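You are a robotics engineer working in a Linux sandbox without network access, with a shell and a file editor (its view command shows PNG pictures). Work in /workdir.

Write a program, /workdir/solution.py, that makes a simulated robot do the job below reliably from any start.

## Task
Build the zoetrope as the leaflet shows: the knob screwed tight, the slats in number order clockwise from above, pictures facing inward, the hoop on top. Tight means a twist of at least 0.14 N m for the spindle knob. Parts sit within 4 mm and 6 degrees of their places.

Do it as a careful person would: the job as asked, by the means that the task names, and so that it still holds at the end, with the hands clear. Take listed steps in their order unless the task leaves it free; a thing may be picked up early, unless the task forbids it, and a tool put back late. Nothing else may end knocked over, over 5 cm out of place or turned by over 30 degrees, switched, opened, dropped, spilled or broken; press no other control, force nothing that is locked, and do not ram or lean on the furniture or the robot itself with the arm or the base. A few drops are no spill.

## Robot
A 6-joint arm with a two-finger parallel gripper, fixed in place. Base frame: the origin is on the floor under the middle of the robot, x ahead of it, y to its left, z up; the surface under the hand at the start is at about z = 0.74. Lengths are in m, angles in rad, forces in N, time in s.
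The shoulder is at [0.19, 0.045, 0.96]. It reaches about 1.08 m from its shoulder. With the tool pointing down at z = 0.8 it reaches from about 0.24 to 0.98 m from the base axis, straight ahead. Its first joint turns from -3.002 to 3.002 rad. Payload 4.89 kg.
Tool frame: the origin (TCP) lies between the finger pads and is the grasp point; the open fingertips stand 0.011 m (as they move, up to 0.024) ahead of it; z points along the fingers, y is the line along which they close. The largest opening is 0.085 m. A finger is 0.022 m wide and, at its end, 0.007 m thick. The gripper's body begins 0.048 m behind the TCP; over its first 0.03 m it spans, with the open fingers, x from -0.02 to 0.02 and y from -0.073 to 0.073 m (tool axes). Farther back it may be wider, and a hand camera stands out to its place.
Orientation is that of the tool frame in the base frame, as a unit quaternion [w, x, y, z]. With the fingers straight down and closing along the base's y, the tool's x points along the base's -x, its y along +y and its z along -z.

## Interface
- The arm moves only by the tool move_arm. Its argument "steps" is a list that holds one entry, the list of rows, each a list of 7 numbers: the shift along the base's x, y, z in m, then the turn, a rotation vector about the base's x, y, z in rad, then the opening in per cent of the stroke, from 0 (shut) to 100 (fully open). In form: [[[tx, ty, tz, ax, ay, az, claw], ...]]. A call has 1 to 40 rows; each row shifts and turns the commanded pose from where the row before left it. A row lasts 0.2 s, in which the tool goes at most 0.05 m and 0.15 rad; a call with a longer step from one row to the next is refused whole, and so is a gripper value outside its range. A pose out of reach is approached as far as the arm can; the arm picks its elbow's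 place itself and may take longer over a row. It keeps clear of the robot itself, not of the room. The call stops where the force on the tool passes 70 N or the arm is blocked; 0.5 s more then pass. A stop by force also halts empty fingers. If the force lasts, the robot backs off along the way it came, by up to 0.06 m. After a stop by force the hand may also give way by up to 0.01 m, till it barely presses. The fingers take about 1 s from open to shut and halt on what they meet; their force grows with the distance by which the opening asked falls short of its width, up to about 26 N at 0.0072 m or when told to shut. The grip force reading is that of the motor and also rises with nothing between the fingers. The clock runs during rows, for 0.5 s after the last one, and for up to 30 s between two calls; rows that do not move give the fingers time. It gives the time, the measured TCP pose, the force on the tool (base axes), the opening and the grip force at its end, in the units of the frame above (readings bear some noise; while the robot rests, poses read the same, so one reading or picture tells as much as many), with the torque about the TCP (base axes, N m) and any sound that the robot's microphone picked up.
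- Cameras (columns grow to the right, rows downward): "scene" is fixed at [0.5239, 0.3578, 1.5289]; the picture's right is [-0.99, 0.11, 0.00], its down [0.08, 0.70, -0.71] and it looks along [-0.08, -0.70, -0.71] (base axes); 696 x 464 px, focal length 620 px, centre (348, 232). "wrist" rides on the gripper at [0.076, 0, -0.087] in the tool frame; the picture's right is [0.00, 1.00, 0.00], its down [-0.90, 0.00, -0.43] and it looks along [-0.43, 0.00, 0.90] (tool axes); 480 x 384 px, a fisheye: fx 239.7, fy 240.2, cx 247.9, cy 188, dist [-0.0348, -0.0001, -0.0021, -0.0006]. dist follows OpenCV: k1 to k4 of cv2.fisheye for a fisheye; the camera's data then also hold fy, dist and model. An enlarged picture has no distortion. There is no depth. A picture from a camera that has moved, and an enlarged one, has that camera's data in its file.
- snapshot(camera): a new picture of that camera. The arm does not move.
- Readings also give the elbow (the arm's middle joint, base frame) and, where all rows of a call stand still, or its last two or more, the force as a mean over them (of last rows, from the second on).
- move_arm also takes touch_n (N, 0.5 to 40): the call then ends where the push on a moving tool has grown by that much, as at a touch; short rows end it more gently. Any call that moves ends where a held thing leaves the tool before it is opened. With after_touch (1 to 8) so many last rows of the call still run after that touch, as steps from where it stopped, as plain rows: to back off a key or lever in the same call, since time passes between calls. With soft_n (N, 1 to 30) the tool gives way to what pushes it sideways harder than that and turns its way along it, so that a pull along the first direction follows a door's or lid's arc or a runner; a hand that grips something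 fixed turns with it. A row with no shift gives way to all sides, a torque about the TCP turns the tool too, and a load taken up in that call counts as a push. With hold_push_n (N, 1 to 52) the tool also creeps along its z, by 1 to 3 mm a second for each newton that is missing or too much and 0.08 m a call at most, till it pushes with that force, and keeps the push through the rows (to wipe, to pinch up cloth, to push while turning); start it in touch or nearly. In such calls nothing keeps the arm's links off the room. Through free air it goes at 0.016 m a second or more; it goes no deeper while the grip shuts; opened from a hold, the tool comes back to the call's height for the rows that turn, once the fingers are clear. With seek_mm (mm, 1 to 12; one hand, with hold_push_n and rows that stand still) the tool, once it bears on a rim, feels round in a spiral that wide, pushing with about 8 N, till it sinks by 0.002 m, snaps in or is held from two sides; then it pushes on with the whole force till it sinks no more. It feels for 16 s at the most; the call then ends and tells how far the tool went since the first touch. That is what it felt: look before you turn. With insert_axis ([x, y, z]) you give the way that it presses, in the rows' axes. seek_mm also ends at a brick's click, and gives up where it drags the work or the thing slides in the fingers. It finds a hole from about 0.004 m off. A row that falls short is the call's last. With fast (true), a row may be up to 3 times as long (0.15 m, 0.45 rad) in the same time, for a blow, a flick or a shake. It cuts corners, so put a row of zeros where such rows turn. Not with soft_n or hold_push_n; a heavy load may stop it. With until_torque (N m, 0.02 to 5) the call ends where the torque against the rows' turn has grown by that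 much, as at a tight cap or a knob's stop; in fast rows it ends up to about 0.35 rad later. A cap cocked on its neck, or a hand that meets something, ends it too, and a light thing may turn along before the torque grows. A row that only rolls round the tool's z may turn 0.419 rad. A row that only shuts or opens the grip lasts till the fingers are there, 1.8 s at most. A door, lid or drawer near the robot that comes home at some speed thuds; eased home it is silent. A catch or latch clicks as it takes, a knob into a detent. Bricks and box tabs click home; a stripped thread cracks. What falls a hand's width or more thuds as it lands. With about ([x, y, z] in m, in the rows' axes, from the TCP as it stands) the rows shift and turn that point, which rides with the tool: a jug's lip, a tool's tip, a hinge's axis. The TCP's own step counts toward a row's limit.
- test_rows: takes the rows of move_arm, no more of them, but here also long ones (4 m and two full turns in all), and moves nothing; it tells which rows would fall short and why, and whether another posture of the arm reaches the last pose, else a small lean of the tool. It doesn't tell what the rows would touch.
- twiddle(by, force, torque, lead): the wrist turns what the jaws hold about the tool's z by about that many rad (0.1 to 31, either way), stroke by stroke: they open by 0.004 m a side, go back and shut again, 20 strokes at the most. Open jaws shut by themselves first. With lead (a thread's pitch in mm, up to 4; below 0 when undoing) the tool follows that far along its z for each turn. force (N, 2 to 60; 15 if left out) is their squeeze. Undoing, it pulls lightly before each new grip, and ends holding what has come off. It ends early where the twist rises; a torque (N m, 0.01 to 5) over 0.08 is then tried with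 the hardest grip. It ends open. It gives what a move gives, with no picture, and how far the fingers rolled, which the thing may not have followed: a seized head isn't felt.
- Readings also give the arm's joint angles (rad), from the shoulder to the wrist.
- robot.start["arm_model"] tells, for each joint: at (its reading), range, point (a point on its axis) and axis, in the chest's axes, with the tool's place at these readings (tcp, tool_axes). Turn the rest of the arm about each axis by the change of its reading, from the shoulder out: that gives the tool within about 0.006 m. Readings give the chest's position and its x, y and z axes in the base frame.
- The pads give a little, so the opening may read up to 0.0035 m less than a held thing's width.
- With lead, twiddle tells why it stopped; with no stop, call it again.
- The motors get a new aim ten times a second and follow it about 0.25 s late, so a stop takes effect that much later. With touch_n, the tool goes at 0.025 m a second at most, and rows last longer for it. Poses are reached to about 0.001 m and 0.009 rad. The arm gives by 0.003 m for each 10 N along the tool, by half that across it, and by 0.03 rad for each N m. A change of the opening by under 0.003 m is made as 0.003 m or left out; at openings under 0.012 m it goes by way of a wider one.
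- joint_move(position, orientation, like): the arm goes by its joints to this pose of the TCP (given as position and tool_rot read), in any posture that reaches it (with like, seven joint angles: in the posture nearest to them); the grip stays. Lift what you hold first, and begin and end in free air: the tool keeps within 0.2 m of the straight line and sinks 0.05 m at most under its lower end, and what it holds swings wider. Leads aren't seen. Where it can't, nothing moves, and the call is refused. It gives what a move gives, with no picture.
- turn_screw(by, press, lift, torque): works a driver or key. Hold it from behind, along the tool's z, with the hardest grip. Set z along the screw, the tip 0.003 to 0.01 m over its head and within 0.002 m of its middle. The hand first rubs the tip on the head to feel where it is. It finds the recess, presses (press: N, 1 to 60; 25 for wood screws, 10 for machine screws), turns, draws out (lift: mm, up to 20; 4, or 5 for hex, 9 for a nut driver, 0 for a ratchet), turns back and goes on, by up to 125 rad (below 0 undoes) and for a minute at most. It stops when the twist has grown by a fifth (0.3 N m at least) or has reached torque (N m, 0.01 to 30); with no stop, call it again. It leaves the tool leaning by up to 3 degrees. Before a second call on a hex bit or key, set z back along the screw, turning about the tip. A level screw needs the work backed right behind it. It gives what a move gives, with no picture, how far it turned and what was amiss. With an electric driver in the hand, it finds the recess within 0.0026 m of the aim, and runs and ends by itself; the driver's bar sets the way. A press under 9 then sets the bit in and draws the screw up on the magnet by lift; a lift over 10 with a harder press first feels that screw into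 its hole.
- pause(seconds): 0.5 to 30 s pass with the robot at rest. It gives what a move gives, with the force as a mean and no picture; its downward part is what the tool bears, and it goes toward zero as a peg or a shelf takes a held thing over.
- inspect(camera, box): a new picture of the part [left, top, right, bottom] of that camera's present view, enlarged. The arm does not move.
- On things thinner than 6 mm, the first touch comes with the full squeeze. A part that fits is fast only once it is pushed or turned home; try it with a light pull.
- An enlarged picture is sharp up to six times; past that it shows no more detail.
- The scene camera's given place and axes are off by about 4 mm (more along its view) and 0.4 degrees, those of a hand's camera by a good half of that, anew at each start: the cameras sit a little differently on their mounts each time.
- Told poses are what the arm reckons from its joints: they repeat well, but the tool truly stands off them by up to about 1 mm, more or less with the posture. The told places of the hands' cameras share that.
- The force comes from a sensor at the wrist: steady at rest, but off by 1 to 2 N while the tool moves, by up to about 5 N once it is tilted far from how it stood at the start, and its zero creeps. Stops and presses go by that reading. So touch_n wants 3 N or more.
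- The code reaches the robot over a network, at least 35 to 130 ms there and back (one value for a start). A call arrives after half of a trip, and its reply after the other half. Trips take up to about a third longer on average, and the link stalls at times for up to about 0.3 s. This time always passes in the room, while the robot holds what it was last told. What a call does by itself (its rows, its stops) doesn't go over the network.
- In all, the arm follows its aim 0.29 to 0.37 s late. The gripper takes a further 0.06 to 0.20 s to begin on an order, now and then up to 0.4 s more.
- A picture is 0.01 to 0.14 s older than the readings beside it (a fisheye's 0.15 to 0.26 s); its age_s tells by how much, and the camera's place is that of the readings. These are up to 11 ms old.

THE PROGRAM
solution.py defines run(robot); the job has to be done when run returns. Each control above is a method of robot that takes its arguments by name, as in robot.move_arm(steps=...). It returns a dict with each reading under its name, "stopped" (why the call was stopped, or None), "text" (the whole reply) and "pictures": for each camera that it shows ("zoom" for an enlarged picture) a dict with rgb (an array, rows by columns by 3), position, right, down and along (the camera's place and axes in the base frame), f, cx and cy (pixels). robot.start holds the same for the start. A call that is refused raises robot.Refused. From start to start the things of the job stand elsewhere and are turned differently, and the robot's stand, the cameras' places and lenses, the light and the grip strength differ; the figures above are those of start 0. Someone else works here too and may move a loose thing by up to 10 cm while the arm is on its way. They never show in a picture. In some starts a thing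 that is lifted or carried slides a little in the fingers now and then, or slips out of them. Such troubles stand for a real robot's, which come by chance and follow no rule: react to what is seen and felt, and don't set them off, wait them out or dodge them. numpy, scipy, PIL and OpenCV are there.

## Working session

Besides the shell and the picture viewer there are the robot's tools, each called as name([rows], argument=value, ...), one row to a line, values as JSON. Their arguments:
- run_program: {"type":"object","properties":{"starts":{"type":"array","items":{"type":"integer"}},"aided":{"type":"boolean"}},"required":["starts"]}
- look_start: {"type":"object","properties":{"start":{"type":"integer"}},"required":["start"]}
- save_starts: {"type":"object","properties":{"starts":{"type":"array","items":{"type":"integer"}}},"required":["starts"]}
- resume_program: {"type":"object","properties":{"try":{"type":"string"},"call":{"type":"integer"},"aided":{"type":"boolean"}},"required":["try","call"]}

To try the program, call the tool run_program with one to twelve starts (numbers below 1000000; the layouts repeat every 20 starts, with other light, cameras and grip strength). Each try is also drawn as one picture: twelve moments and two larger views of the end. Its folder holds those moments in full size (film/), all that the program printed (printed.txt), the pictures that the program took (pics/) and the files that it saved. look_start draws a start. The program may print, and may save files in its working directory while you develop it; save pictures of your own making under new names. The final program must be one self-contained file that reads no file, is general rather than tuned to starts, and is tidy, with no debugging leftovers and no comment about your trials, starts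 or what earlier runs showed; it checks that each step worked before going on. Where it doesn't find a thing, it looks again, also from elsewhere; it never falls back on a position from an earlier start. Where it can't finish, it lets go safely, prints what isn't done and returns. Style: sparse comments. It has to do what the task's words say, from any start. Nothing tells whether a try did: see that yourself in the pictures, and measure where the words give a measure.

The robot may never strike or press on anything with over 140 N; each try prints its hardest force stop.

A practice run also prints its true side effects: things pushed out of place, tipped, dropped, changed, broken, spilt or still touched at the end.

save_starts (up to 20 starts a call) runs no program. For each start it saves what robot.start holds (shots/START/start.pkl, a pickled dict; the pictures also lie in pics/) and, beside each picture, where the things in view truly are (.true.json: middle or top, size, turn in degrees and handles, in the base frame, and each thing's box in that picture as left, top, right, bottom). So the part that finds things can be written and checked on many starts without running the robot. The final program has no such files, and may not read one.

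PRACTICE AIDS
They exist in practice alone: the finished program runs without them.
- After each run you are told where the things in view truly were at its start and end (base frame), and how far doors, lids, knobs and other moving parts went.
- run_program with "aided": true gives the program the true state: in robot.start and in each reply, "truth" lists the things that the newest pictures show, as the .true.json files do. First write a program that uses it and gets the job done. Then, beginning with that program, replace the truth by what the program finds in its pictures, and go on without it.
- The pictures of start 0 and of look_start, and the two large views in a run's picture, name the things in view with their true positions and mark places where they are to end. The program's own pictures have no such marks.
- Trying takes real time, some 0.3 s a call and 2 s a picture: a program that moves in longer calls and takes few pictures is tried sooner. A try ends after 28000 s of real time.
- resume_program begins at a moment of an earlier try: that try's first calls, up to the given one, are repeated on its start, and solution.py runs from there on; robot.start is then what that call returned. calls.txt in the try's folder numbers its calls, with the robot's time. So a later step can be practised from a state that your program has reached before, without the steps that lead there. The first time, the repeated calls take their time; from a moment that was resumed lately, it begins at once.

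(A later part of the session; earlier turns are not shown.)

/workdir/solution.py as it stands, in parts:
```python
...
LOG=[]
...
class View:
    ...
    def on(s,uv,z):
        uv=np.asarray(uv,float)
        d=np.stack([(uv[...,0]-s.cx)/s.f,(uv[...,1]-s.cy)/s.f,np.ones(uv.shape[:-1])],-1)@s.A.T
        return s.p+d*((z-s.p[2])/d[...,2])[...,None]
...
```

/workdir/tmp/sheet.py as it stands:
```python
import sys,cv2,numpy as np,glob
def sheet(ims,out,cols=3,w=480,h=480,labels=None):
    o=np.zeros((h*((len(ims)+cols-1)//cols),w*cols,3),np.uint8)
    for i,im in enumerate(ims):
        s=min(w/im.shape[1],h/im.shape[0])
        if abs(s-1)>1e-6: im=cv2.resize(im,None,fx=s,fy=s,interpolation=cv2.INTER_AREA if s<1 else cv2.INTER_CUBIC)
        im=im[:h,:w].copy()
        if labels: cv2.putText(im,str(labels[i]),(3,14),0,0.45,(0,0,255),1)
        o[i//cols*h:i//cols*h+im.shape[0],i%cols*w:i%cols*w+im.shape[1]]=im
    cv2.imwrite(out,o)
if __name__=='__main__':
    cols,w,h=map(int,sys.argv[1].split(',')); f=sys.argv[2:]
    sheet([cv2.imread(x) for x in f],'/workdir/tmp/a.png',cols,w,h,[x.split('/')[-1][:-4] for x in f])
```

```bash
cd /workdir
cat > src/core.py <<'E'
"""Builds the zoetrope: stacks the spindle, tightens the knob, sets the slats, lays the hoop on."""
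import cv2
import numpy as np
from scipy.optimize import least_squares, linear_sum_assignment
from scipy.spatial.transform import Rotation

UP = np.array([0.0, 0.0, 1.0])
TABLE = 0.74
MAT = TABLE + 0.008

STROKE = 0.085
WRIST_RANGE = 2.98
CAMERA_AT = np.array([0.076, 0.0, -0.086])
CAMERA_AXES = np.array([[0, 1, 0], [-0.9024, 0, -0.431], [-0.431, 0, 0.9024]]).T
FISHEYE = dict(f=239.7, fy=240.2, cx=247.9, cy=188.0, dist=[-0.0348, -0.0001, -0.0021, -0.0006])


class Trouble(Exception):
    """A step that could not be done."""


def unit(v):
    v = np.asarray(v, float)
    return v / np.maximum(np.linalg.norm(v, axis=-1, keepdims=True), 1e-12)


def wrap(a):
    return (a + np.pi) % (2 * np.pi) - np.pi


def heading(a):
    return np.stack([np.cos(a), np.sin(a), np.zeros_like(a)], -1)


def bearing_of(v):
    return float(np.arctan2(v[1], v[0]))


def at_height(p, z):
    return np.array([p[0], p[1], z])


def apart(p, q):
    return float(np.hypot(p[0] - q[0], p[1] - q[1]))


def turn(rotvec):
    return Rotation.from_rotvec(rotvec).as_matrix()


def rotvec_of(R):
    return Rotation.from_matrix(R).as_rotvec()


def swing(a, b):
    """The shortest rotation vector that takes the direction a to b."""
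    axis = np.cross(a, b)
    return unit(axis) * np.arctan2(np.linalg.norm(axis), np.dot(a, b))


def down(yaw, lean=0.0):
    """Fingers down, the camera looking along yaw; lean raises the camera's side."""
    R = np.column_stack([-heading(yaw), heading(yaw + np.pi / 2), -UP])
    return turn(R[:, 1] * lean) @ R


def yaw_and_tilt(R):
    tilt = swing(-UP, R[:, 2])
    return bearing_of(-(turn(-tilt) @ R)[:, 0]), tilt


def fingertip(width):
    """How far the fingertips stand ahead of the TCP at this opening."""
    return np.sqrt(0.05715 ** 2 - (width / 2 - 0.0051) ** 2) - 0.0327


class Arm:
    def __init__(self, robot):
        self.robot = robot
        self.read(robot.start)
        self.aim = self.p, self.R
        self.claw = float(np.clip(100 * self.width / STROKE, 0, 100))

    def read(self, reply):
        self.reply = reply
        self.p = np.array(reply["position"], float)
        self.R = Rotation.from_quat(np.roll(reply["tool_rot"], -1)).as_matrix()
        self.width = reply["gripper_width"]
        self.joints = reply["joint angles"]
        self.force = np.array(reply.get("mean force", reply["contact_force"]), float)

    @staticmethod
    def shoulder(p, R):
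        wrist = p - 0.142 * R[:, 2] - [0.06, 0, 0]
        return bearing_of(wrist) - np.arcsin(min(1.0, 0.1326 / np.hypot(wrist[0], wrist[1])))

    def wrist(self, p, R):
        """The last joint's angle at this pose."""
        return wrap(self.shoulder(p, R) - yaw_and_tilt(R)[0])

    def rows(self, poses, step, swivel):
        """Rows through the poses, turning the way that the wrist's range allows."""
        (p0, R0), rows = self.aim, []
        roll0 = self.joints[-1] + wrap(self.wrist(p0, R0) - self.joints[-1])
        for p1, R1 in poses:
            (yaw0, tilt0), (yaw1, tilt1) = yaw_and_tilt(R0), yaw_and_tilt(R1)
            roll1 = self.wrist(p1, R1)
            sweep = self.shoulder(p1, R1) - self.shoulder(p0, R0) - (roll1 - roll0)
            sweep += wrap(yaw1 - yaw0 - sweep)
            bend = np.linalg.norm(tilt1 - tilt0)
            n = int(np.ceil(max(1, np.linalg.norm(p1 - p0) / step, (abs(sweep) + bend) / swivel, bend / 0.15)))
            for s in np.arange(1, n + 1) / n:
                R = turn(tilt0 + s * (tilt1 - tilt0)) @ down(yaw0 + s * sweep)
                rows.append([*((p1 - p0) / n).tolist(), *rotvec_of(R @ R0.T).tolist(), self.claw])
                R0 = R
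            p0, roll0 = p1, roll1
        return rows

    def reaches(self, *poses):
        if any(abs(self.wrist(p, R)) > WRIST_RANGE for p, R in poses):
            return False
        rows = self.rows(poses, 0.25, 0.8)
        try:
            return "would fall short" not in self.robot.test_rows(steps=[rows])["text"]
        except self.robot.Refused:
            return False

    def send(self, rows, **options):
        """Runs the rows; False if they were stopped or fell short."""
        for i in range(0, len(rows), 40):
            self.read(self.robot.move_arm(steps=[rows[i:i + 40]], **options))
            p, R = self.aim
            for row in rows[i:i + 40]:
                p, R = p + row[:3], turn(row[3:6]) @ R
            self.aim = p, R
            if self.reply["stopped"] or "out of reach" in self.reply["text"]:
                self.aim = self.p, self.R
                return False
        return True

    def still(self, n):
        return [[0.0] * 6 + [self.claw]] * n

    def go(self, *poses, step=0.048, rest=0, opening=None):
        if opening is not None:
            self.claw = float(np.clip(100 * opening / STROKE, 0, 100))
        rows = self.rows(poses, step, 0.36)
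        fast = any(np.linalg.norm(r[:3]) > 0.0495 or np.linalg.norm(r[3:6]) > 0.148 for r in rows)
        return self.send(rows + self.still(rest), **({"fast": True} if fast else {}))

    def feel(self, p, R, force, step=0.005):
        """Moves gently toward the pose; False where it meets something on the way."""
        return self.send(self.rows([(p, R)], step, 0.1), touch_n=force)

    def grip(self, opening):
        self.claw = float(np.clip(100 * opening / STROKE, 0, 100))
        self.send(self.still(1))
        return self.width


class View:
    """An undistorted picture with its camera; fix corrects the camera's place on its mount."""

    def __init__(self, picture, fix=np.zeros(6)):
        self.image = cv2.GaussianBlur(np.asarray(picture["rgb"], np.float32), (0, 0), 0.8)
        self.f = picture["f"]
        self.centre = np.array([picture["cx"], picture["cy"]]) - 0.5
        u, _, vt = np.linalg.svd(np.column_stack([picture[k] for k in ("right", "down", "along")]))
        self.told = np.array(picture["position"], float), u @ vt
        self.correct(fix)

    def correct(self, fix):
        p, axes = self.told
        self.p, self.axes = p + axes @ fix[:3], axes @ turn(fix[3:])

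    def pixel(self, points):
        q = (points - self.p) @ self.axes
        return self.centre + self.f * q[..., :2] / np.maximum(q[..., 2:], 1e-3)

    def ray(self, pixels):
        q = (np.asarray(pixels, float) - self.centre) / self.f
        return np.concatenate([q, np.ones_like(q[..., :1])], -1) @ self.axes.T

    def inside(self, pixels, margin=1):
        size = np.array(self.image.shape[1::-1])
        return np.all((pixels >= margin) & (pixels <= size - 1 - margin), -1)

    def sample(self, pixels, image=None):
        image = self.image if image is None else image
        grid = np.asarray(pixels, np.float32)
        flat = np.clip(grid.reshape(-1, grid.shape[-2], 2), -1e4, 1e4)
        out = cv2.remap(image, flat, None, cv2.INTER_CUBIC, borderMode=cv2.BORDER_REPLICATE)
        return out.reshape(grid.shape[:-1] + image.shape[2:])

    def plan(self, centre, half, res):
        """The picture laid on a level plane: colours, where they are valid, and the points."""
        g = np.arange(-half, half + res / 2, res)
        points = centre + np.stack([*np.meshgrid(g, g), np.zeros((len(g), len(g)))], -1)
        pixels = self.pixel(points)
        return self.sample(pixels), self.inside(pixels), points


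def fisheye_pixel(q):
    across = max(np.hypot(q[0], q[1]), 1e-9)
    t = np.arctan2(across, q[2])
    t *= 1 + sum(k * t ** (2 * i + 2) for i, k in enumerate(FISHEYE["dist"]))
    return np.array([FISHEYE["cx"] + FISHEYE["f"] * t * q[0] / across,
                     FISHEYE["cy"] + FISHEYE["fy"] * t * q[1] / across])


def hand_picture(arm, point, radius):
    """An enlarged picture of the hand camera that shows this much around the point."""
    q = (arm.R.T @ (point - arm.p) - CAMERA_AT) @ CAMERA_AXES
    half = np.clip(FISHEYE["f"] * np.arctan2(radius, np.linalg.norm(q)), 41, 170)
    u, v = np.clip(fisheye_pixel(q), half, np.array([480, 384]) - half)
    box = [int(round(b)) for b in (u - half, v - half, u + half, v + half)]
    return arm.robot.inspect(camera="wrist", box=box)["pictures"]["zoom"]
E
cat > src/e6.py <<'E'
import pickle,time
def rim(F,ok,r,d,lim,n=24):
    S=np.zeros_like(F); h,w=F.shape
    def sh(A,dx,dy): return cv2.warpAffine(A,np.float32([[1,0,-dx],[0,1,-dy]]),(w,h))
    okf=ok.astype(np.float32)
    for a in np.arange(n)*2*np.pi/n:
        c,s=np.cos(a),np.sin(a)
        S+=np.clip((sh(F,(r-d)*c,(r-d)*s)-sh(F,(r+d)*c,(r+d)*s))/lim,-1,1)*sh(okf,(r+d)*c,(r+d)*s)*sh(okf,(r-d)*c,(r-d)*s)
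    return S/n
def run(robot):
    t0=time.time(); a=Arm(robot); LOG=[]; truth=robot.start['truth']
    T,ok,P=View(robot.start['pictures']['scene']).plan(np.array([0.35,-0.3,0.757]),0.7,0.004); sm=T.sum(-1)+30; res=0.004
    red=(T[...,0]-T[...,1])/sm-np.maximum(T[...,1]-T[...,2],0)/sm
    best=lambda S:P[np.unravel_index(cv2.GaussianBlur(S,(0,0),1.5).argmax(),S.shape)]
    B=best(rim(red,ok,0.07/res,0.009/res,0.12)); H=best(rim(red,ok,0.086/res,0.010/res,0.12)-rim(red,ok,0.063/res,0.010/res,0.12))
    D=np.array([t['centre'] for t in truth if t['name']=='drum floor'][0])+[0,0,0.004]
    u=unit((D-H)*[1,1,0]); n=np.array([u[1],-u[0],0]); yaw=bearing_of(n)
    def pic(tag,P,r,**k): LOG.append(dict(hand_picture(a,P,r),tag=tag,p=a.p,R=a.R,at=P,**k)); return View(LOG[-1])
    def go(*p,**k):
        ok=a.go(*p,**k); print(ok,np.round((a.p-p[-1][0])*1e3,1),np.round(rotvec_of(a.R@p[-1][1].T),4),round(a.wrist(a.p,a.R)-a.joints[-1],3),a.reply['clock'],round(time.time()-t0))
    go((at_height(B+0.2*u+0.0*n,1.15),down(yaw)),step=0.09,rest=2)
    for k in (0.03,0.36): v=pic('survey',B+k*u+0.03*n,0.3)
    T,ok,P=v.plan(at_height(B+0.33*u+0.08*n,0.755),0.2,0.002)
    L=np.log(T.max(-1).clip(0)+10); S=rim(-L,ok,0.015/0.002,0.005/0.002,0.7); K=best(S)
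    for dy,off in ((-1.3,0.03),(1.3,0.03),(0,0.0)):
        go((D+[0,0,0.11]-off*heading(yaw+dy+np.pi/2)*np.sign(dy),down(yaw+dy)),step=0.09,rest=2); pic('drum',D,0.1)
    parts=[t for t in truth if t['name'] in ('wooden column','brass collar','ball bearing')]+[dict(name='knob',centre=K,tilt=-1)]
    for t in parts:
        C=np.array(t['centre'])
        for dy in (0,1.3) if t['tilt']!=0 else (0,):
            go((at_height(C,0.84),down(yaw+dy)),step=0.09,rest=2); pic('part',C,0.05,part=t)
    go((at_height(a.p,0.92),down(yaw)),(at_height(B,0.92),down(yaw)),step=0.09,rest=2); pic('base',at_height(B,0.79),0.085)
    sl=np.array([t['centre'] for t in truth if 'slat' in t['name']]); C=sl.mean(0)
    go((at_height(C-0.12*n,1.03),down(yaw)),step=0.09,rest=2); pic('rackfar',C-0.07*n,0.26)
    for k in (-0.07,0.07): pic('rack',C+k*u,0.1)
    pic('hoop',H,0.11)
    pickle.dump(dict(pics=LOG,truth=truth,B=B,H=H,D=D,K=K,u=u),open('log.pkl','wb')); print(time.time()-t0)
E
cat src/core.py src/e6.py > solution.py
```

```text
(no output)
```

run_program(starts=[4,7,15,16], aided=true)

```text
start 4: the program ran to its end; ended at 31 s after 32 calls; force stops 0; side effects: none; picture: runs/010_start4/film.png
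truly, at the start (base frame, m): wooden column middle [0.585, -0.536, 0.755], turned 52.0 degrees; brass collar middle [0.682, -0.336, 0.752], turned -135.0 degrees; ball bearing middle [0.645, -0.445, 0.75], turned 64.0 degrees; drum floor middle [0.507, -0.305, 0.762], turned -29.0 degrees; brass collar middle [0.269, -0.368, 0.744], turned -111.0 degrees; picture slat middle [0.209, -0.825, 0.793], turned -135.0 degrees; picture slat middle [0.202, -0.755, 0.793], turned -135.0 degrees; picture slat middle [0.146, -0.889, 0.793], turned -135.0 degrees; picture slat middle [0.075, -0.882, 0.793], turned -135.0 degrees; picture slat middle [0.139, -0.818, 0.793], turned -135.0 degrees; picture slat middle [0.178, -0.857, 0.793], turned -135.0 degrees; picture slat middle [0.234, -0.723, 0.793], turned -135.0 degrees; picture slat middle [0.241, -0.794, 0.793], turned -135.0 degrees; picture slat middle [0.107, -0.85, 0.793], turned -135.0 degrees; picture slat middle [0.114, -0.921, 0.793], turned -135.0 degrees; picture slat middle [0.17, -0.787, 0.793], turned -135.0 degrees
truly, at the end (base frame, m): wooden column middle [0.585, -0.536, 0.755], turned 52.0 degrees; brass collar middle [0.682, -0.336, 0.752], turned -135.0 degrees; ball bearing middle [0.645, -0.445, 0.75], turned 64.0 degrees; drum floor middle [0.507, -0.305, 0.762], turned -29.0 degrees; brass collar middle [0.269, -0.368, 0.744], turned -111.0 degrees; picture slat middle [0.209, -0.825, 0.793], turned -135.0 degrees; picture slat middle [0.202, -0.755, 0.793], turned -135.0 degrees; picture slat middle [0.146, -0.889, 0.793], turned -135.0 degrees; picture slat middle [0.075, -0.882, 0.793], turned -135.0 degrees; picture slat middle [0.139, -0.818, 0.793], turned -135.0 degrees; picture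 slat middle [0.178, -0.857, 0.793], turned -135.0 degrees; picture slat middle [0.234, -0.723, 0.793], turned -135.0 degrees; picture slat middle [0.241, -0.794, 0.793], turned -135.0 degrees; picture slat middle [0.107, -0.85, 0.793], turned -135.0 degrees; picture slat middle [0.114, -0.921, 0.793], turned -135.0 degrees; picture slat middle [0.17, -0.787, 0.793], turned -135.0 degrees
True [-0.4  0.3  0.1] [0.0035 0.0027 0.0035] 0.003 2.2 2
True [-0.5  0.2  0.9] [-0.0018 -0.0009 -0.0005] 0.003 4.3 8
True [-0.5 -0.2  0.6] [-0.0012 -0.0043  0.0025] 0.003 7.2 13
True [-0.6  0.2  0.2] [ 0.0018 -0.0053 -0.0009] 0.004 9.2 17
True [-0.7  0.1  0.3] [-0.0018  0.0009 -0.0009] 0.003 11.3 21
True [-0.6  0.2  0.4] [ 0.0008 -0.0039  0.0025] 0.003 13.3 25
True [-0.8  0.5  0.2] [-0.0009 -0.0018  0.0035] 0.002 15.4 29
True [-1.5 -0.6  0.2] [-0.0009 -0.0018  0.0017] 0.004 17.0 33
True [-1.2 -0.4  0.4] [ 0.0043 -0.0012  0.0002] 0.004 19.0 36
True [-0.6  0.   0.3] [0.0045 0.     0.0053] 0.002 21.2 41
True [-1.3 -0.1  0.5] [ 0.0009  0.0018 -0.0009] 0.0 23.4 45
True [-0.9  0.3  0. ] [ 0.002   0.0004 -0.0018] 0.003 25.5 48
True [-0.7  0.2  0.1] [ 0.     -0.0045 -0.0009] 0.001 28.5 54
True [-1.1  0.2  0.4] [ 0.     -0.0045 -0.0009] 0.002 30.5 57
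63.53398036956787

start 7: the program ran to its end; ended at 32 s after 32 calls; force stops 0; side effects: none; picture: runs/010_start7/film.png
truly, at the start (base frame, m): wooden column middle [0.395, -0.306, 0.763], turned 62.0 degrees; brass collar middle [0.623, -0.312, 0.752], turned -99.0 degrees; ball bearing middle [0.656, -0.363, 0.75], turned 54.0 degrees; drum floor middle [0.516, -0.195, 0.762], turned 101.0 degrees; brass collar middle [0.464, -0.4, 0.75], turned 142.0 degrees; picture slat middle [0.226, -0.763, 0.793], turned -137.0 degrees; picture slat middle [0.221, -0.692, 0.793], turned -137.0 degrees; picture slat middle [0.16, -0.824, 0.793], turned -137.0 degrees; picture slat middle [0.09, -0.815, 0.793], turned -137.0 degrees; picture slat middle [0.156, -0.753, 0.793], turned -137.0 degrees; picture slat middle [0.193, -0.793, 0.793], turned -137.0 degrees; picture slat middle [0.254, -0.661, 0.793], turned -137.0 degrees; picture slat middle [0.259, -0.732, 0.793], turned -137.0 degrees; picture slat middle [0.123, -0.784, 0.793], turned -137.0 degrees; picture slat middle [0.128, -0.855, 0.793], turned -137.0 degrees; picture slat middle [0.188, -0.722, 0.793], turned -137.0 degrees
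truly, at the end (base frame, m): wooden column middle [0.395, -0.306, 0.763], turned 62.0 degrees; brass collar middle [0.623, -0.312, 0.752], turned -99.0 degrees; ball bearing middle [0.656, -0.363, 0.75], turned 54.0 degrees; drum floor middle [0.516, -0.195, 0.762], turned 101.0 degrees; brass collar middle [0.464, -0.4, 0.75], turned 142.0 degrees; picture slat middle [0.226, -0.763, 0.793], turned -137.0 degrees; picture slat middle [0.221, -0.692, 0.793], turned -137.0 degrees; picture slat middle [0.16, -0.824, 0.793], turned -137.0 degrees; picture slat middle [0.09, -0.815, 0.793], turned -137.0 degrees; picture slat middle [0.156, -0.753, 0.793], turned -137.0 degrees; picture slat middle [0.193, -0.793, 0.793], turned -137.0 degrees; picture slat middle [0.254, -0.661, 0.793], turned -137.0 degrees; picture slat middle [0.259, -0.732, 0.793], turned -137.0 degrees; picture slat middle [0.123, -0.784, 0.793], turned -137.0 degrees; picture slat middle [0.128, -0.855, 0.793], turned -137.0 degrees; picture slat middle [0.188, -0.722, 0.793], turned -137.0 degrees
True [0.4 0.6 0.3] [-0.0036  0.0017 -0.0046] 0.004 2.7 3
True [0.3 0.4 0.5] [ 0.      0.     -0.0014] 0.003 5.0 9
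True [-0.3  1.   0.1] [ 0.0043 -0.0012 -0.0034] 0.003 7.9 14
True [-0.3  0.2  0. ] [-0.0027  0.0035 -0.0019] 0.002 10.0 19
True [-0.5  0.6 -0.4] [-0.0027  0.0035 -0.0019] 0.002 11.8 23
True [-0.2  0.7 -0.6] [-0.0027  0.0035 -0.0019] 0.002 13.7 27
True [-0.3  0.7 -0.1] [-0.0027  0.0035 -0.0019] 0.003 15.2 30
True [-0.5  0.5 -0.3] [-0.0039 -0.0008  0.0028] 0.003 17.4 35
True [-0.1  0.   0.5] [ 0.0035  0.0027 -0.0001] 0.001 19.5 38
True [-0.3  0.   0.4] [-0.0031  0.0055  0.0028] 0.002 21.6 43
True [-0.2  1.1  0.2] [-0.0027  0.0035  0.0017] 0.002 23.7 47
True [-0.4  0.9  0.2] [-0.002  -0.0004 -0.0011] -0.0 25.9 51
True [-0.6  0.4  0.2] [ 0.0009  0.0018 -0.0001] 0.002 29.0 57
True [-0.7  0.7 -0.2] [ 0.0009  0.0018 -0.0001] 0.001 31.1 60
65.46310138702393

start 15: the program ran to its end; ended at 28 s after 30 calls; force stops 0; side effects: none; picture: runs/010_start15/film.png
truly, at the start (base frame, m): wooden column middle [0.639, -0.216, 0.759], turned -115.0 degrees; brass collar middle [0.546, -0.216, 0.752], turned -163.0 degrees; ball bearing middle [0.616, -0.408, 0.744], turned 62.0 degrees; drum floor middle [0.404, -0.262, 0.762], turned -131.0 degrees; brass collar middle [0.62, -0.489, 0.744], turned -131.0 degrees; picture slat middle [0.145, -0.766, 0.793], turned -130.0 degrees; picture slat middle [0.133, -0.696, 0.793], turned -130.0 degrees; picture slat middle [0.087, -0.835, 0.793], turned -130.0 degrees; picture slat middle [0.016, -0.834, 0.793], turned -130.0 degrees; picture slat middle [0.074, -0.765, 0.793], turned -130.0 degrees; picture slat middle [0.116, -0.8, 0.793], turned -130.0 degrees; picture slat middle [0.162, -0.662, 0.793], turned -130.0 degrees; picture slat middle [0.175, -0.732, 0.793], turned -130.0 degrees;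 picture slat middle [0.045, -0.799, 0.793], turned -130.0 degrees; picture slat middle [0.058, -0.869, 0.793], turned -130.0 degrees; picture slat middle [0.103, -0.73, 0.793], turned -130.0 degrees
truly, at the end (base frame, m): wooden column middle [0.639, -0.216, 0.759], turned -115.0 degrees; brass collar middle [0.546, -0.216, 0.752], turned -163.0 degrees; ball bearing middle [0.616, -0.408, 0.744], turned 62.0 degrees; drum floor middle [0.404, -0.262, 0.762], turned -131.0 degrees; brass collar middle [0.62, -0.489, 0.744], turned -131.0 degrees; picture slat middle [0.145, -0.766, 0.793], turned -130.0 degrees; picture slat middle [0.133, -0.696, 0.793], turned -130.0 degrees; picture slat middle [0.087, -0.835, 0.793], turned -130.0 degrees; picture slat middle [0.016, -0.834, 0.793], turned -130.0 degrees; picture slat middle [0.074, -0.765, 0.793], turned -130.0 degrees; picture slat middle [0.116, -0.8, 0.793], turned -130.0 degrees; picture slat middle [0.162, -0.662, 0.793], turned -130.0 degrees; picture slat middle [0.175, -0.732, 0.793], turned -130.0 degrees; picture slat middle [0.045, -0.799, 0.793], turned -130.0 degrees; picture slat middle [0.058, -0.869, 0.793], turned -130.0 degrees; picture slat middle [0.103, -0.73, 0.793], turned -130.0 degrees
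True [-0.1 -0.4  0.1] [-0.0018  0.0008  0.0018] 0.002 1.9 2
True [-0.5 -0.3  0.4] [ 0.0037 -0.0026  0.0022] 0.002 4.2 8
True [ 0.  -0.5  0.4] [ 0.0039  0.0009 -0.001 ] 0.003 7.1 13
True [ 0.3 -0.5  0.5] [-0.0016 -0.0036 -0.    ] 0.004 9.2 18
True [ 0.3 -0.1  0.2] [ 0.  0. -0.] 0.003 11.0 22
True [ 0.2 -0.3  0.3] [ 0.0024 -0.0015 -0.0053] 0.004 13.1 26
True [-0.1 -0.1 -0.3] [-0.0043 -0.0047  0.0018] 0.004 15.2 30
True [-0.2 -0.4  0.2] [ 0.0018 -0.0008  0.0018] 0.004 17.1 34
True [ 0.2 -0.7  0.2] [ 0.0018 -0.0008  0.0018] 0.003 18.6 37
True [ 0.1 -0.1 -0.3] [ 0.0018 -0.0008  0.0018] 0.003 20.3 41
True [ 0.2 -0.2 -0.3] [ 0.0039  0.0009 -0.0034] 0.003 22.4 44
True [-0.  -0.4 -0.1] [ 0.0008  0.0018 -0.0018] 0.004 25.4 49
True [-0.  -0.8  0.1] [ 0.0008  0.0018 -0.0018] 0.004 27.5 53
58.96675753593445

start 16: the program ran to its end; ended at 28 s after 30 calls; force stops 0; side effects: none; picture: runs/010_start16/film.png
truly, at the start (base frame, m): wooden column middle [0.735, -0.25, 0.755], turned -120.0 degrees; brass collar middle [0.665, -0.214, 0.752], turned -141.0 degrees; ball bearing middle [0.62, -0.376, 0.744], turned 24.0 degrees; drum floor middle [0.491, -0.201, 0.762], turned -145.0 degrees; brass collar middle [0.232, -0.321, 0.744], turned 102.0 degrees; picture slat middle [0.182, -0.71, 0.793], turned -131.0 degrees; picture slat middle [0.171, -0.64, 0.793], turned -131.0 degrees; picture slat middle [0.123, -0.777, 0.793], turned -131.0 degrees; picture slat middle [0.052, -0.775, 0.793], turned -131.0 degrees; picture slat middle [0.111, -0.707, 0.793], turned -131.0 degrees; picture slat middle [0.152, -0.744, 0.793], turned -131.0 degrees; picture slat middle [0.2, -0.606, 0.793], turned -131.0 degrees; picture slat middle [0.212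, -0.676, 0.793], turned -131.0 degrees; picture slat middle [0.081, -0.741, 0.793], turned -131.0 degrees; picture slat middle [0.093, -0.811, 0.793], turned -131.0 degrees; picture slat middle [0.141, -0.674, 0.793], turned -131.0 degrees
truly, at the end (base frame, m): wooden column middle [0.735, -0.25, 0.755], turned -120.0 degrees; brass collar middle [0.665, -0.214, 0.752], turned -141.0 degrees; ball bearing middle [0.62, -0.376, 0.744], turned 24.0 degrees; drum floor middle [0.491, -0.201, 0.762], turned -145.0 degrees; brass collar middle [0.232, -0.321, 0.744], turned 102.0 degrees; picture slat middle [0.182, -0.71, 0.793], turned -131.0 degrees; picture slat middle [0.171, -0.64, 0.793], turned -131.0 degrees; picture slat middle [0.123, -0.777, 0.793], turned -131.0 degrees; picture slat middle [0.052, -0.775, 0.793], turned -131.0 degrees; picture slat middle [0.111, -0.707, 0.793], turned -131.0 degrees; picture slat middle [0.152, -0.744, 0.793], turned -131.0 degrees; picture slat middle [0.2, -0.606, 0.793], turned -131.0 degrees; picture slat middle [0.212, -0.676, 0.793], turned -131.0 degrees; picture slat middle [0.081, -0.741, 0.793], turned -131.0 degrees; picture slat middle [0.093, -0.811, 0.793], turned -131.0 degrees; picture slat middle [0.141, -0.674, 0.793], turned -131.0 degrees
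True [-0.2  0.3  0.1] [ 0.0018 -0.0009  0.0006] 0.003 2.2 3
True [0.3 0.8 0. ] [ 0.0018  0.0009 -0.0007] 0.004 4.3 8
True [0.6 0.1 0.3] [ 0.0056  0.003  -0.0017] 0.003 7.0 13
True [ 0.6 -0.1  0. ] [-0.0009  0.0027  0.0024] 0.001 9.0 18
True [ 0.5  0.3 -0.3] [-0.0009  0.0027  0.0024] 0.001 10.7 22
True [ 0.4  0.2 -0.3] [-0.002  -0.0003  0.0003] 0.002 12.7 26
True [-0.1  0.3  0. ] [ 0.0001  0.0045 -0.0021] 0.001 14.6 30
True [-0.2  0.   0.2] [ 0.0001  0.0045 -0.0021] 0.002 16.2 33
True [0.8 0.8 0.1] [-0.0009 -0.0018  0.0006] 0.003 18.4 37
True [0.3 0.9 0.3] [-0.0018  0.0009  0.0006] 0.002 20.7 42
True [0.2 0.8 0.4] [ 0.0003 -0.002  -0.004 ] 0.003 22.7 45
True [0.1 1.  0.4] [ 0.0009  0.0018 -0.0039] 0.003 25.6 50
True [0.1 0.6 0.1] [ 0.0009  0.0018 -0.0039] 0.005 27.6 55
59.53854417800903
```

```bash
cd /workdir; for d in $(ls -d runs/* | tail -4); do echo $d; tail -1 $d/printed.txt; done; cat $d/printed.txt
```

```text
runs/010_start15
58.96675753593445
runs/010_start16
59.53854417800903
runs/010_start4
63.53398036956787
runs/010_start7
65.46310138702393
True [0.4 0.6 0.3] [-0.0036  0.0017 -0.0046] 0.004 2.7 3
True [0.3 0.4 0.5] [ 0.      0.     -0.0014] 0.003 5.0 9
True [-0.3  1.   0.1] [ 0.0043 -0.0012 -0.0034] 0.003 7.9 14
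True [-0.3  0.2  0. ] [-0.0027  0.0035 -0.0019] 0.002 10.0 19
True [-0.5  0.6 -0.4] [-0.0027  0.0035 -0.0019] 0.002 11.8 23
True [-0.2  0.7 -0.6] [-0.0027  0.0035 -0.0019] 0.002 13.7 27
True [-0.3  0.7 -0.1] [-0.0027  0.0035 -0.0019] 0.003 15.2 30
True [-0.5  0.5 -0.3] [-0.0039 -0.0008  0.0028] 0.003 17.4 35
True [-0.1  0.   0.5] [ 0.0035  0.0027 -0.0001] 0.001 19.5 38
True [-0.3  0.   0.4] [-0.0031  0.0055  0.0028] 0.002 21.6 43
True [-0.2  1.1  0.2] [-0.0027  0.0035  0.0017] 0.002 23.7 47
True [-0.4  0.9  0.2] [-0.002  -0.0004 -0.0011] -0.0 25.9 51
True [-0.6  0.4  0.2] [ 0.0009  0.0018 -0.0001] 0.002 29.0 57
True [-0.7  0.7 -0.2] [ 0.0009  0.0018 -0.0001] 0.001 31.1 60
65.46310138702393
```

```bash
cd /workdir
python3 - <<'E'
import pickle,sys; sys.path.insert(0,'tmp')
from sheet import sheet
ims=[];lab=[]
for s,tags in ((4,('survey','part')),(7,('rackfar','rack','hoop','base'))):
    for c in pickle.load(open(f'runs/010_start{s}/log.pkl','rb'))['pics']:
        if c['tag'] in tags: ims.append(c['rgb'][...,::-1]); lab.append(f"{s} {c['tag']} f{c['f']:.0f}")
sheet(ims,'tmp/a.png',4,360,360,lab)
E
```

```text
(no output)
```

View /workdir/tmp/a.png

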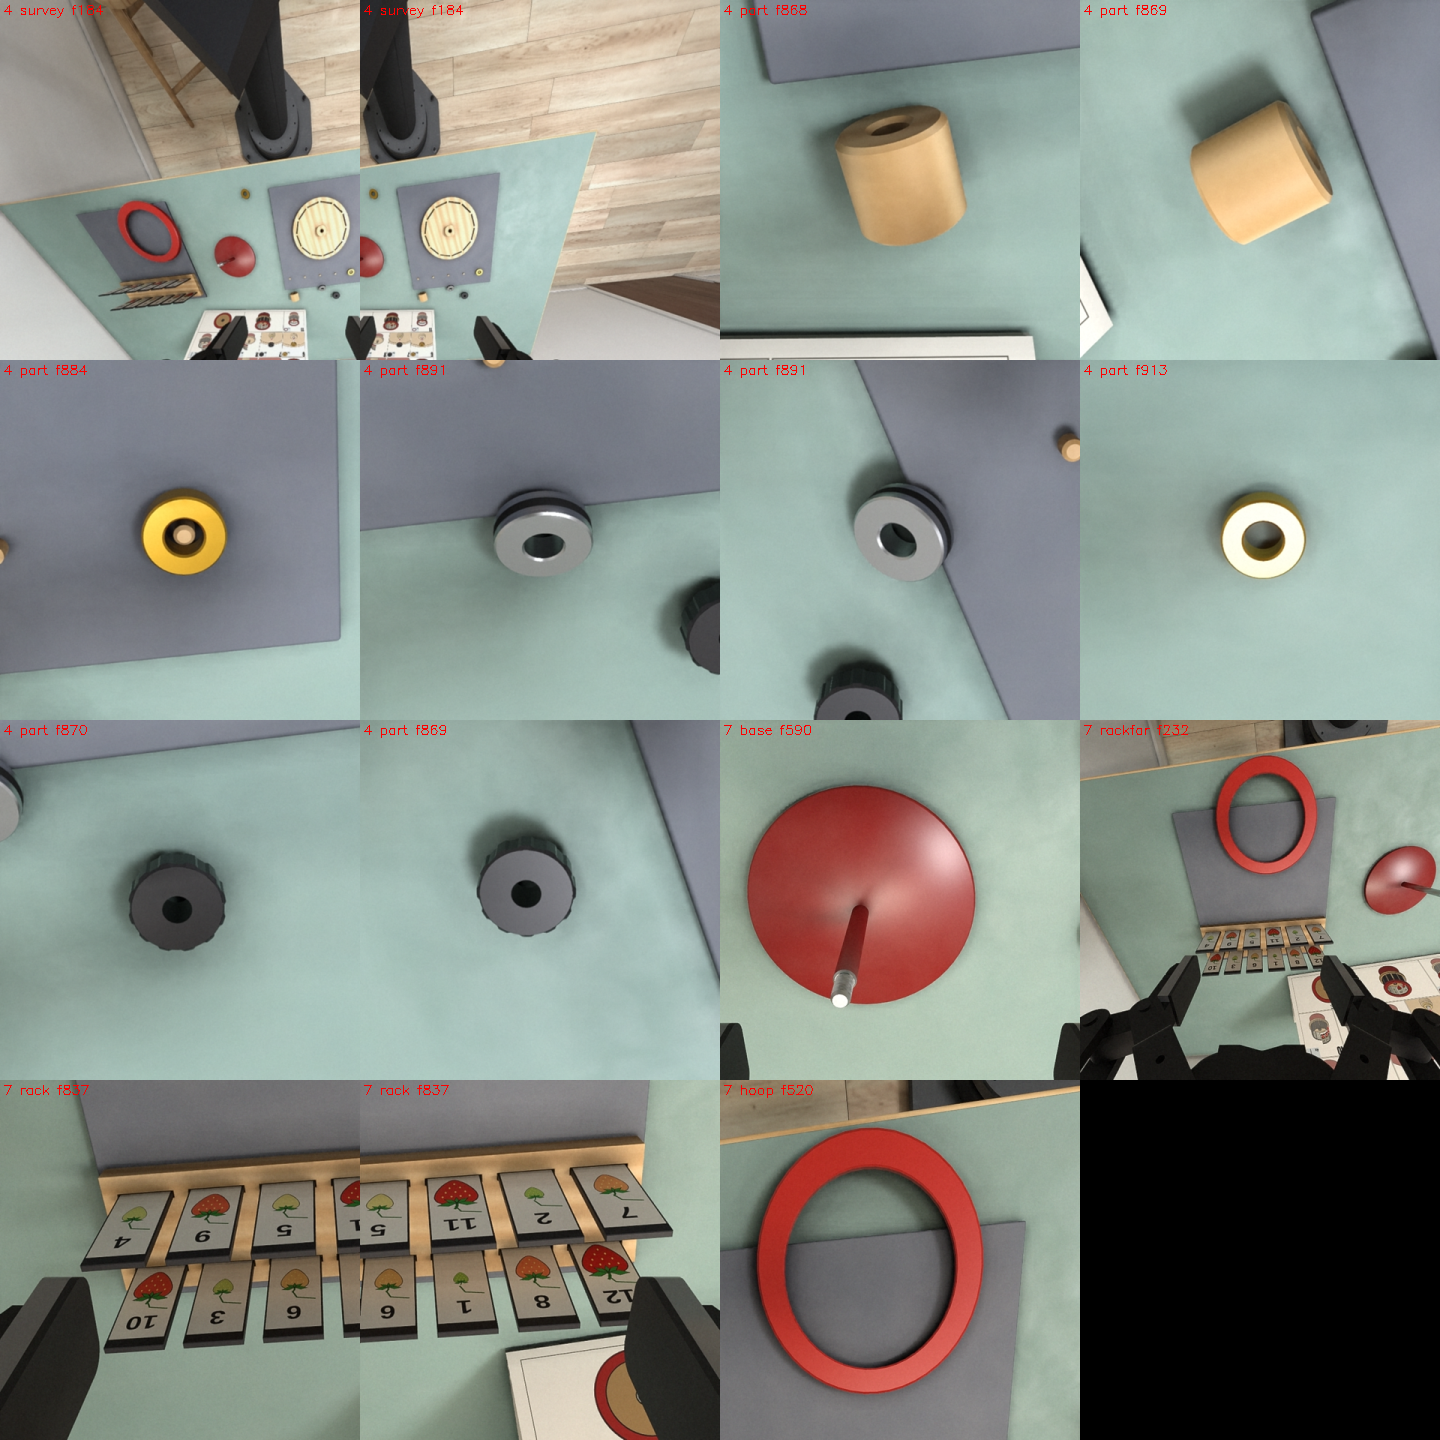

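```bash
cd /workdir
python3 - <<'E'
s=open('src/core.py').read()
i=s.index('def fisheye_pixel')
s=s[:i]+'''def fisheye_pixels(slopes):
    across = np.maximum(np.linalg.norm(slopes, axis=-1, keepdims=True), 1e-9)
    t = np.arctan(across)
    t = t * (1 + sum(k * t ** (2 * i + 2) for i, k in enumerate(FISHEYE["dist"])))
    return np.array([FISHEYE["cx"], FISHEYE["cy"]]) + FISHEYE["f"] * t * slopes / across


def around(centre, radius):
    return centre + radius * heading(np.arange(8) * np.pi / 4)


def hand_picture(arm, points):
    """An enlarged picture of the hand camera that takes in these points."""
    q = ((points - arm.p) @ arm.R - CAMERA_AT) @ CAMERA_AXES
    slopes = np.clip(q[:, :2] / np.maximum(q[:, 2:], 0.01), [-1.5, -0.95], [1.5, 0.9])
    middle, half = (slopes.max(0) + slopes.min(0)) / 2, max(np.ptp(slopes, axis=0).max() / 2, 0.17)
    grid = np.stack(np.meshgrid(*[np.linspace(-half, half, 5)] * 2), -1)
    px = fisheye_pixels(middle + grid)
    box = np.clip([px[:, 0, 0].max(), px[0, :, 1].max(), px[:, -1, 0].min(), px[-1, :, 1].min()], 0, [480, 384] * 2)
    return arm.robot.inspect(camera="wrist", box=[int(round(b)) for b in box])["pictures"]["zoom"]
'''
s=s.replace('''    def wrist(self, p, R):
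        """The last joint's angle at this pose."""
        return wrap(self.shoulder(p, R) - yaw_and_tilt(R)[0])
''','''    def wrist(self, p, R):
        """The last joint's angle at this pose."""
        link = np.cross(heading(self.shoulder(p, R) + np.pi / 2), R[:, 2])
        return float(np.arctan2(-link @ R[:, 1], link @ R[:, 0]))
''').replace("p - 0.142 * R","p - 0.242 * R").replace("FISHEYE = dict(f=239.7, fy=240.2, cx","FISHEYE = dict(f=240.0, cx")
open('src/core.py','w').write(s)
s=open('src/e6.py').read()
s=s.replace("hand_picture(a,P,r)","hand_picture(a,around(P,r))")
s=s.replace("ok=a.go(*p,**k); print(ok,","ok=a.go(*p,**k)\n        if not ok or abs(a.wrist(a.p,a.R)-a.joints[-1])>0.02: print(ok,")
s=s.replace("B+0.2*u+0.0*n","B+0.2*u+0.04*n").replace("for k in (0.03,0.36): v=pic('survey',B+k*u+0.03*n,0.3)","for k in (0.03,0.36): v=pic('survey',B+k*u+0.05*n,0.24)")
s=s.replace("0.84),down(yaw+dy)),step=0.09,rest=2); pic('part',C,0.05","0.84),down(yaw+dy)),step=0.09,rest=2); pic('part',C,0.055")
s=s.replace("pic('base',at_height(B,0.79),0.085)","pic('base',at_height(B,0.77),0.095)")
s=s.replace("for k in (-0.07,0.07): pic('rack',C+k*u,0.1)","pic('rack',C,0.17)").replace("C-0.12*n,1.03","C-0.09*n,1.03").replace("pic('hoop',H,0.11)","")
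s=s.replace("for dy in (0,1.3) if t['tilt']!=0 else (0,):","for dy in (0,1.3) if t['tilt']>0 else (0,):")
open('src/e6.py','w').write(s)
import sys; sys.path.insert(0,'src')
from core import *
a=Arm.__new__(Arm); print(a.wrist(np.array([0.5298,-0.109,0.8552]),down(-0.8)),0.291)
E
cat src/core.py src/e6.py > solution.py
```

```text
0.29348793829343 0.291
```

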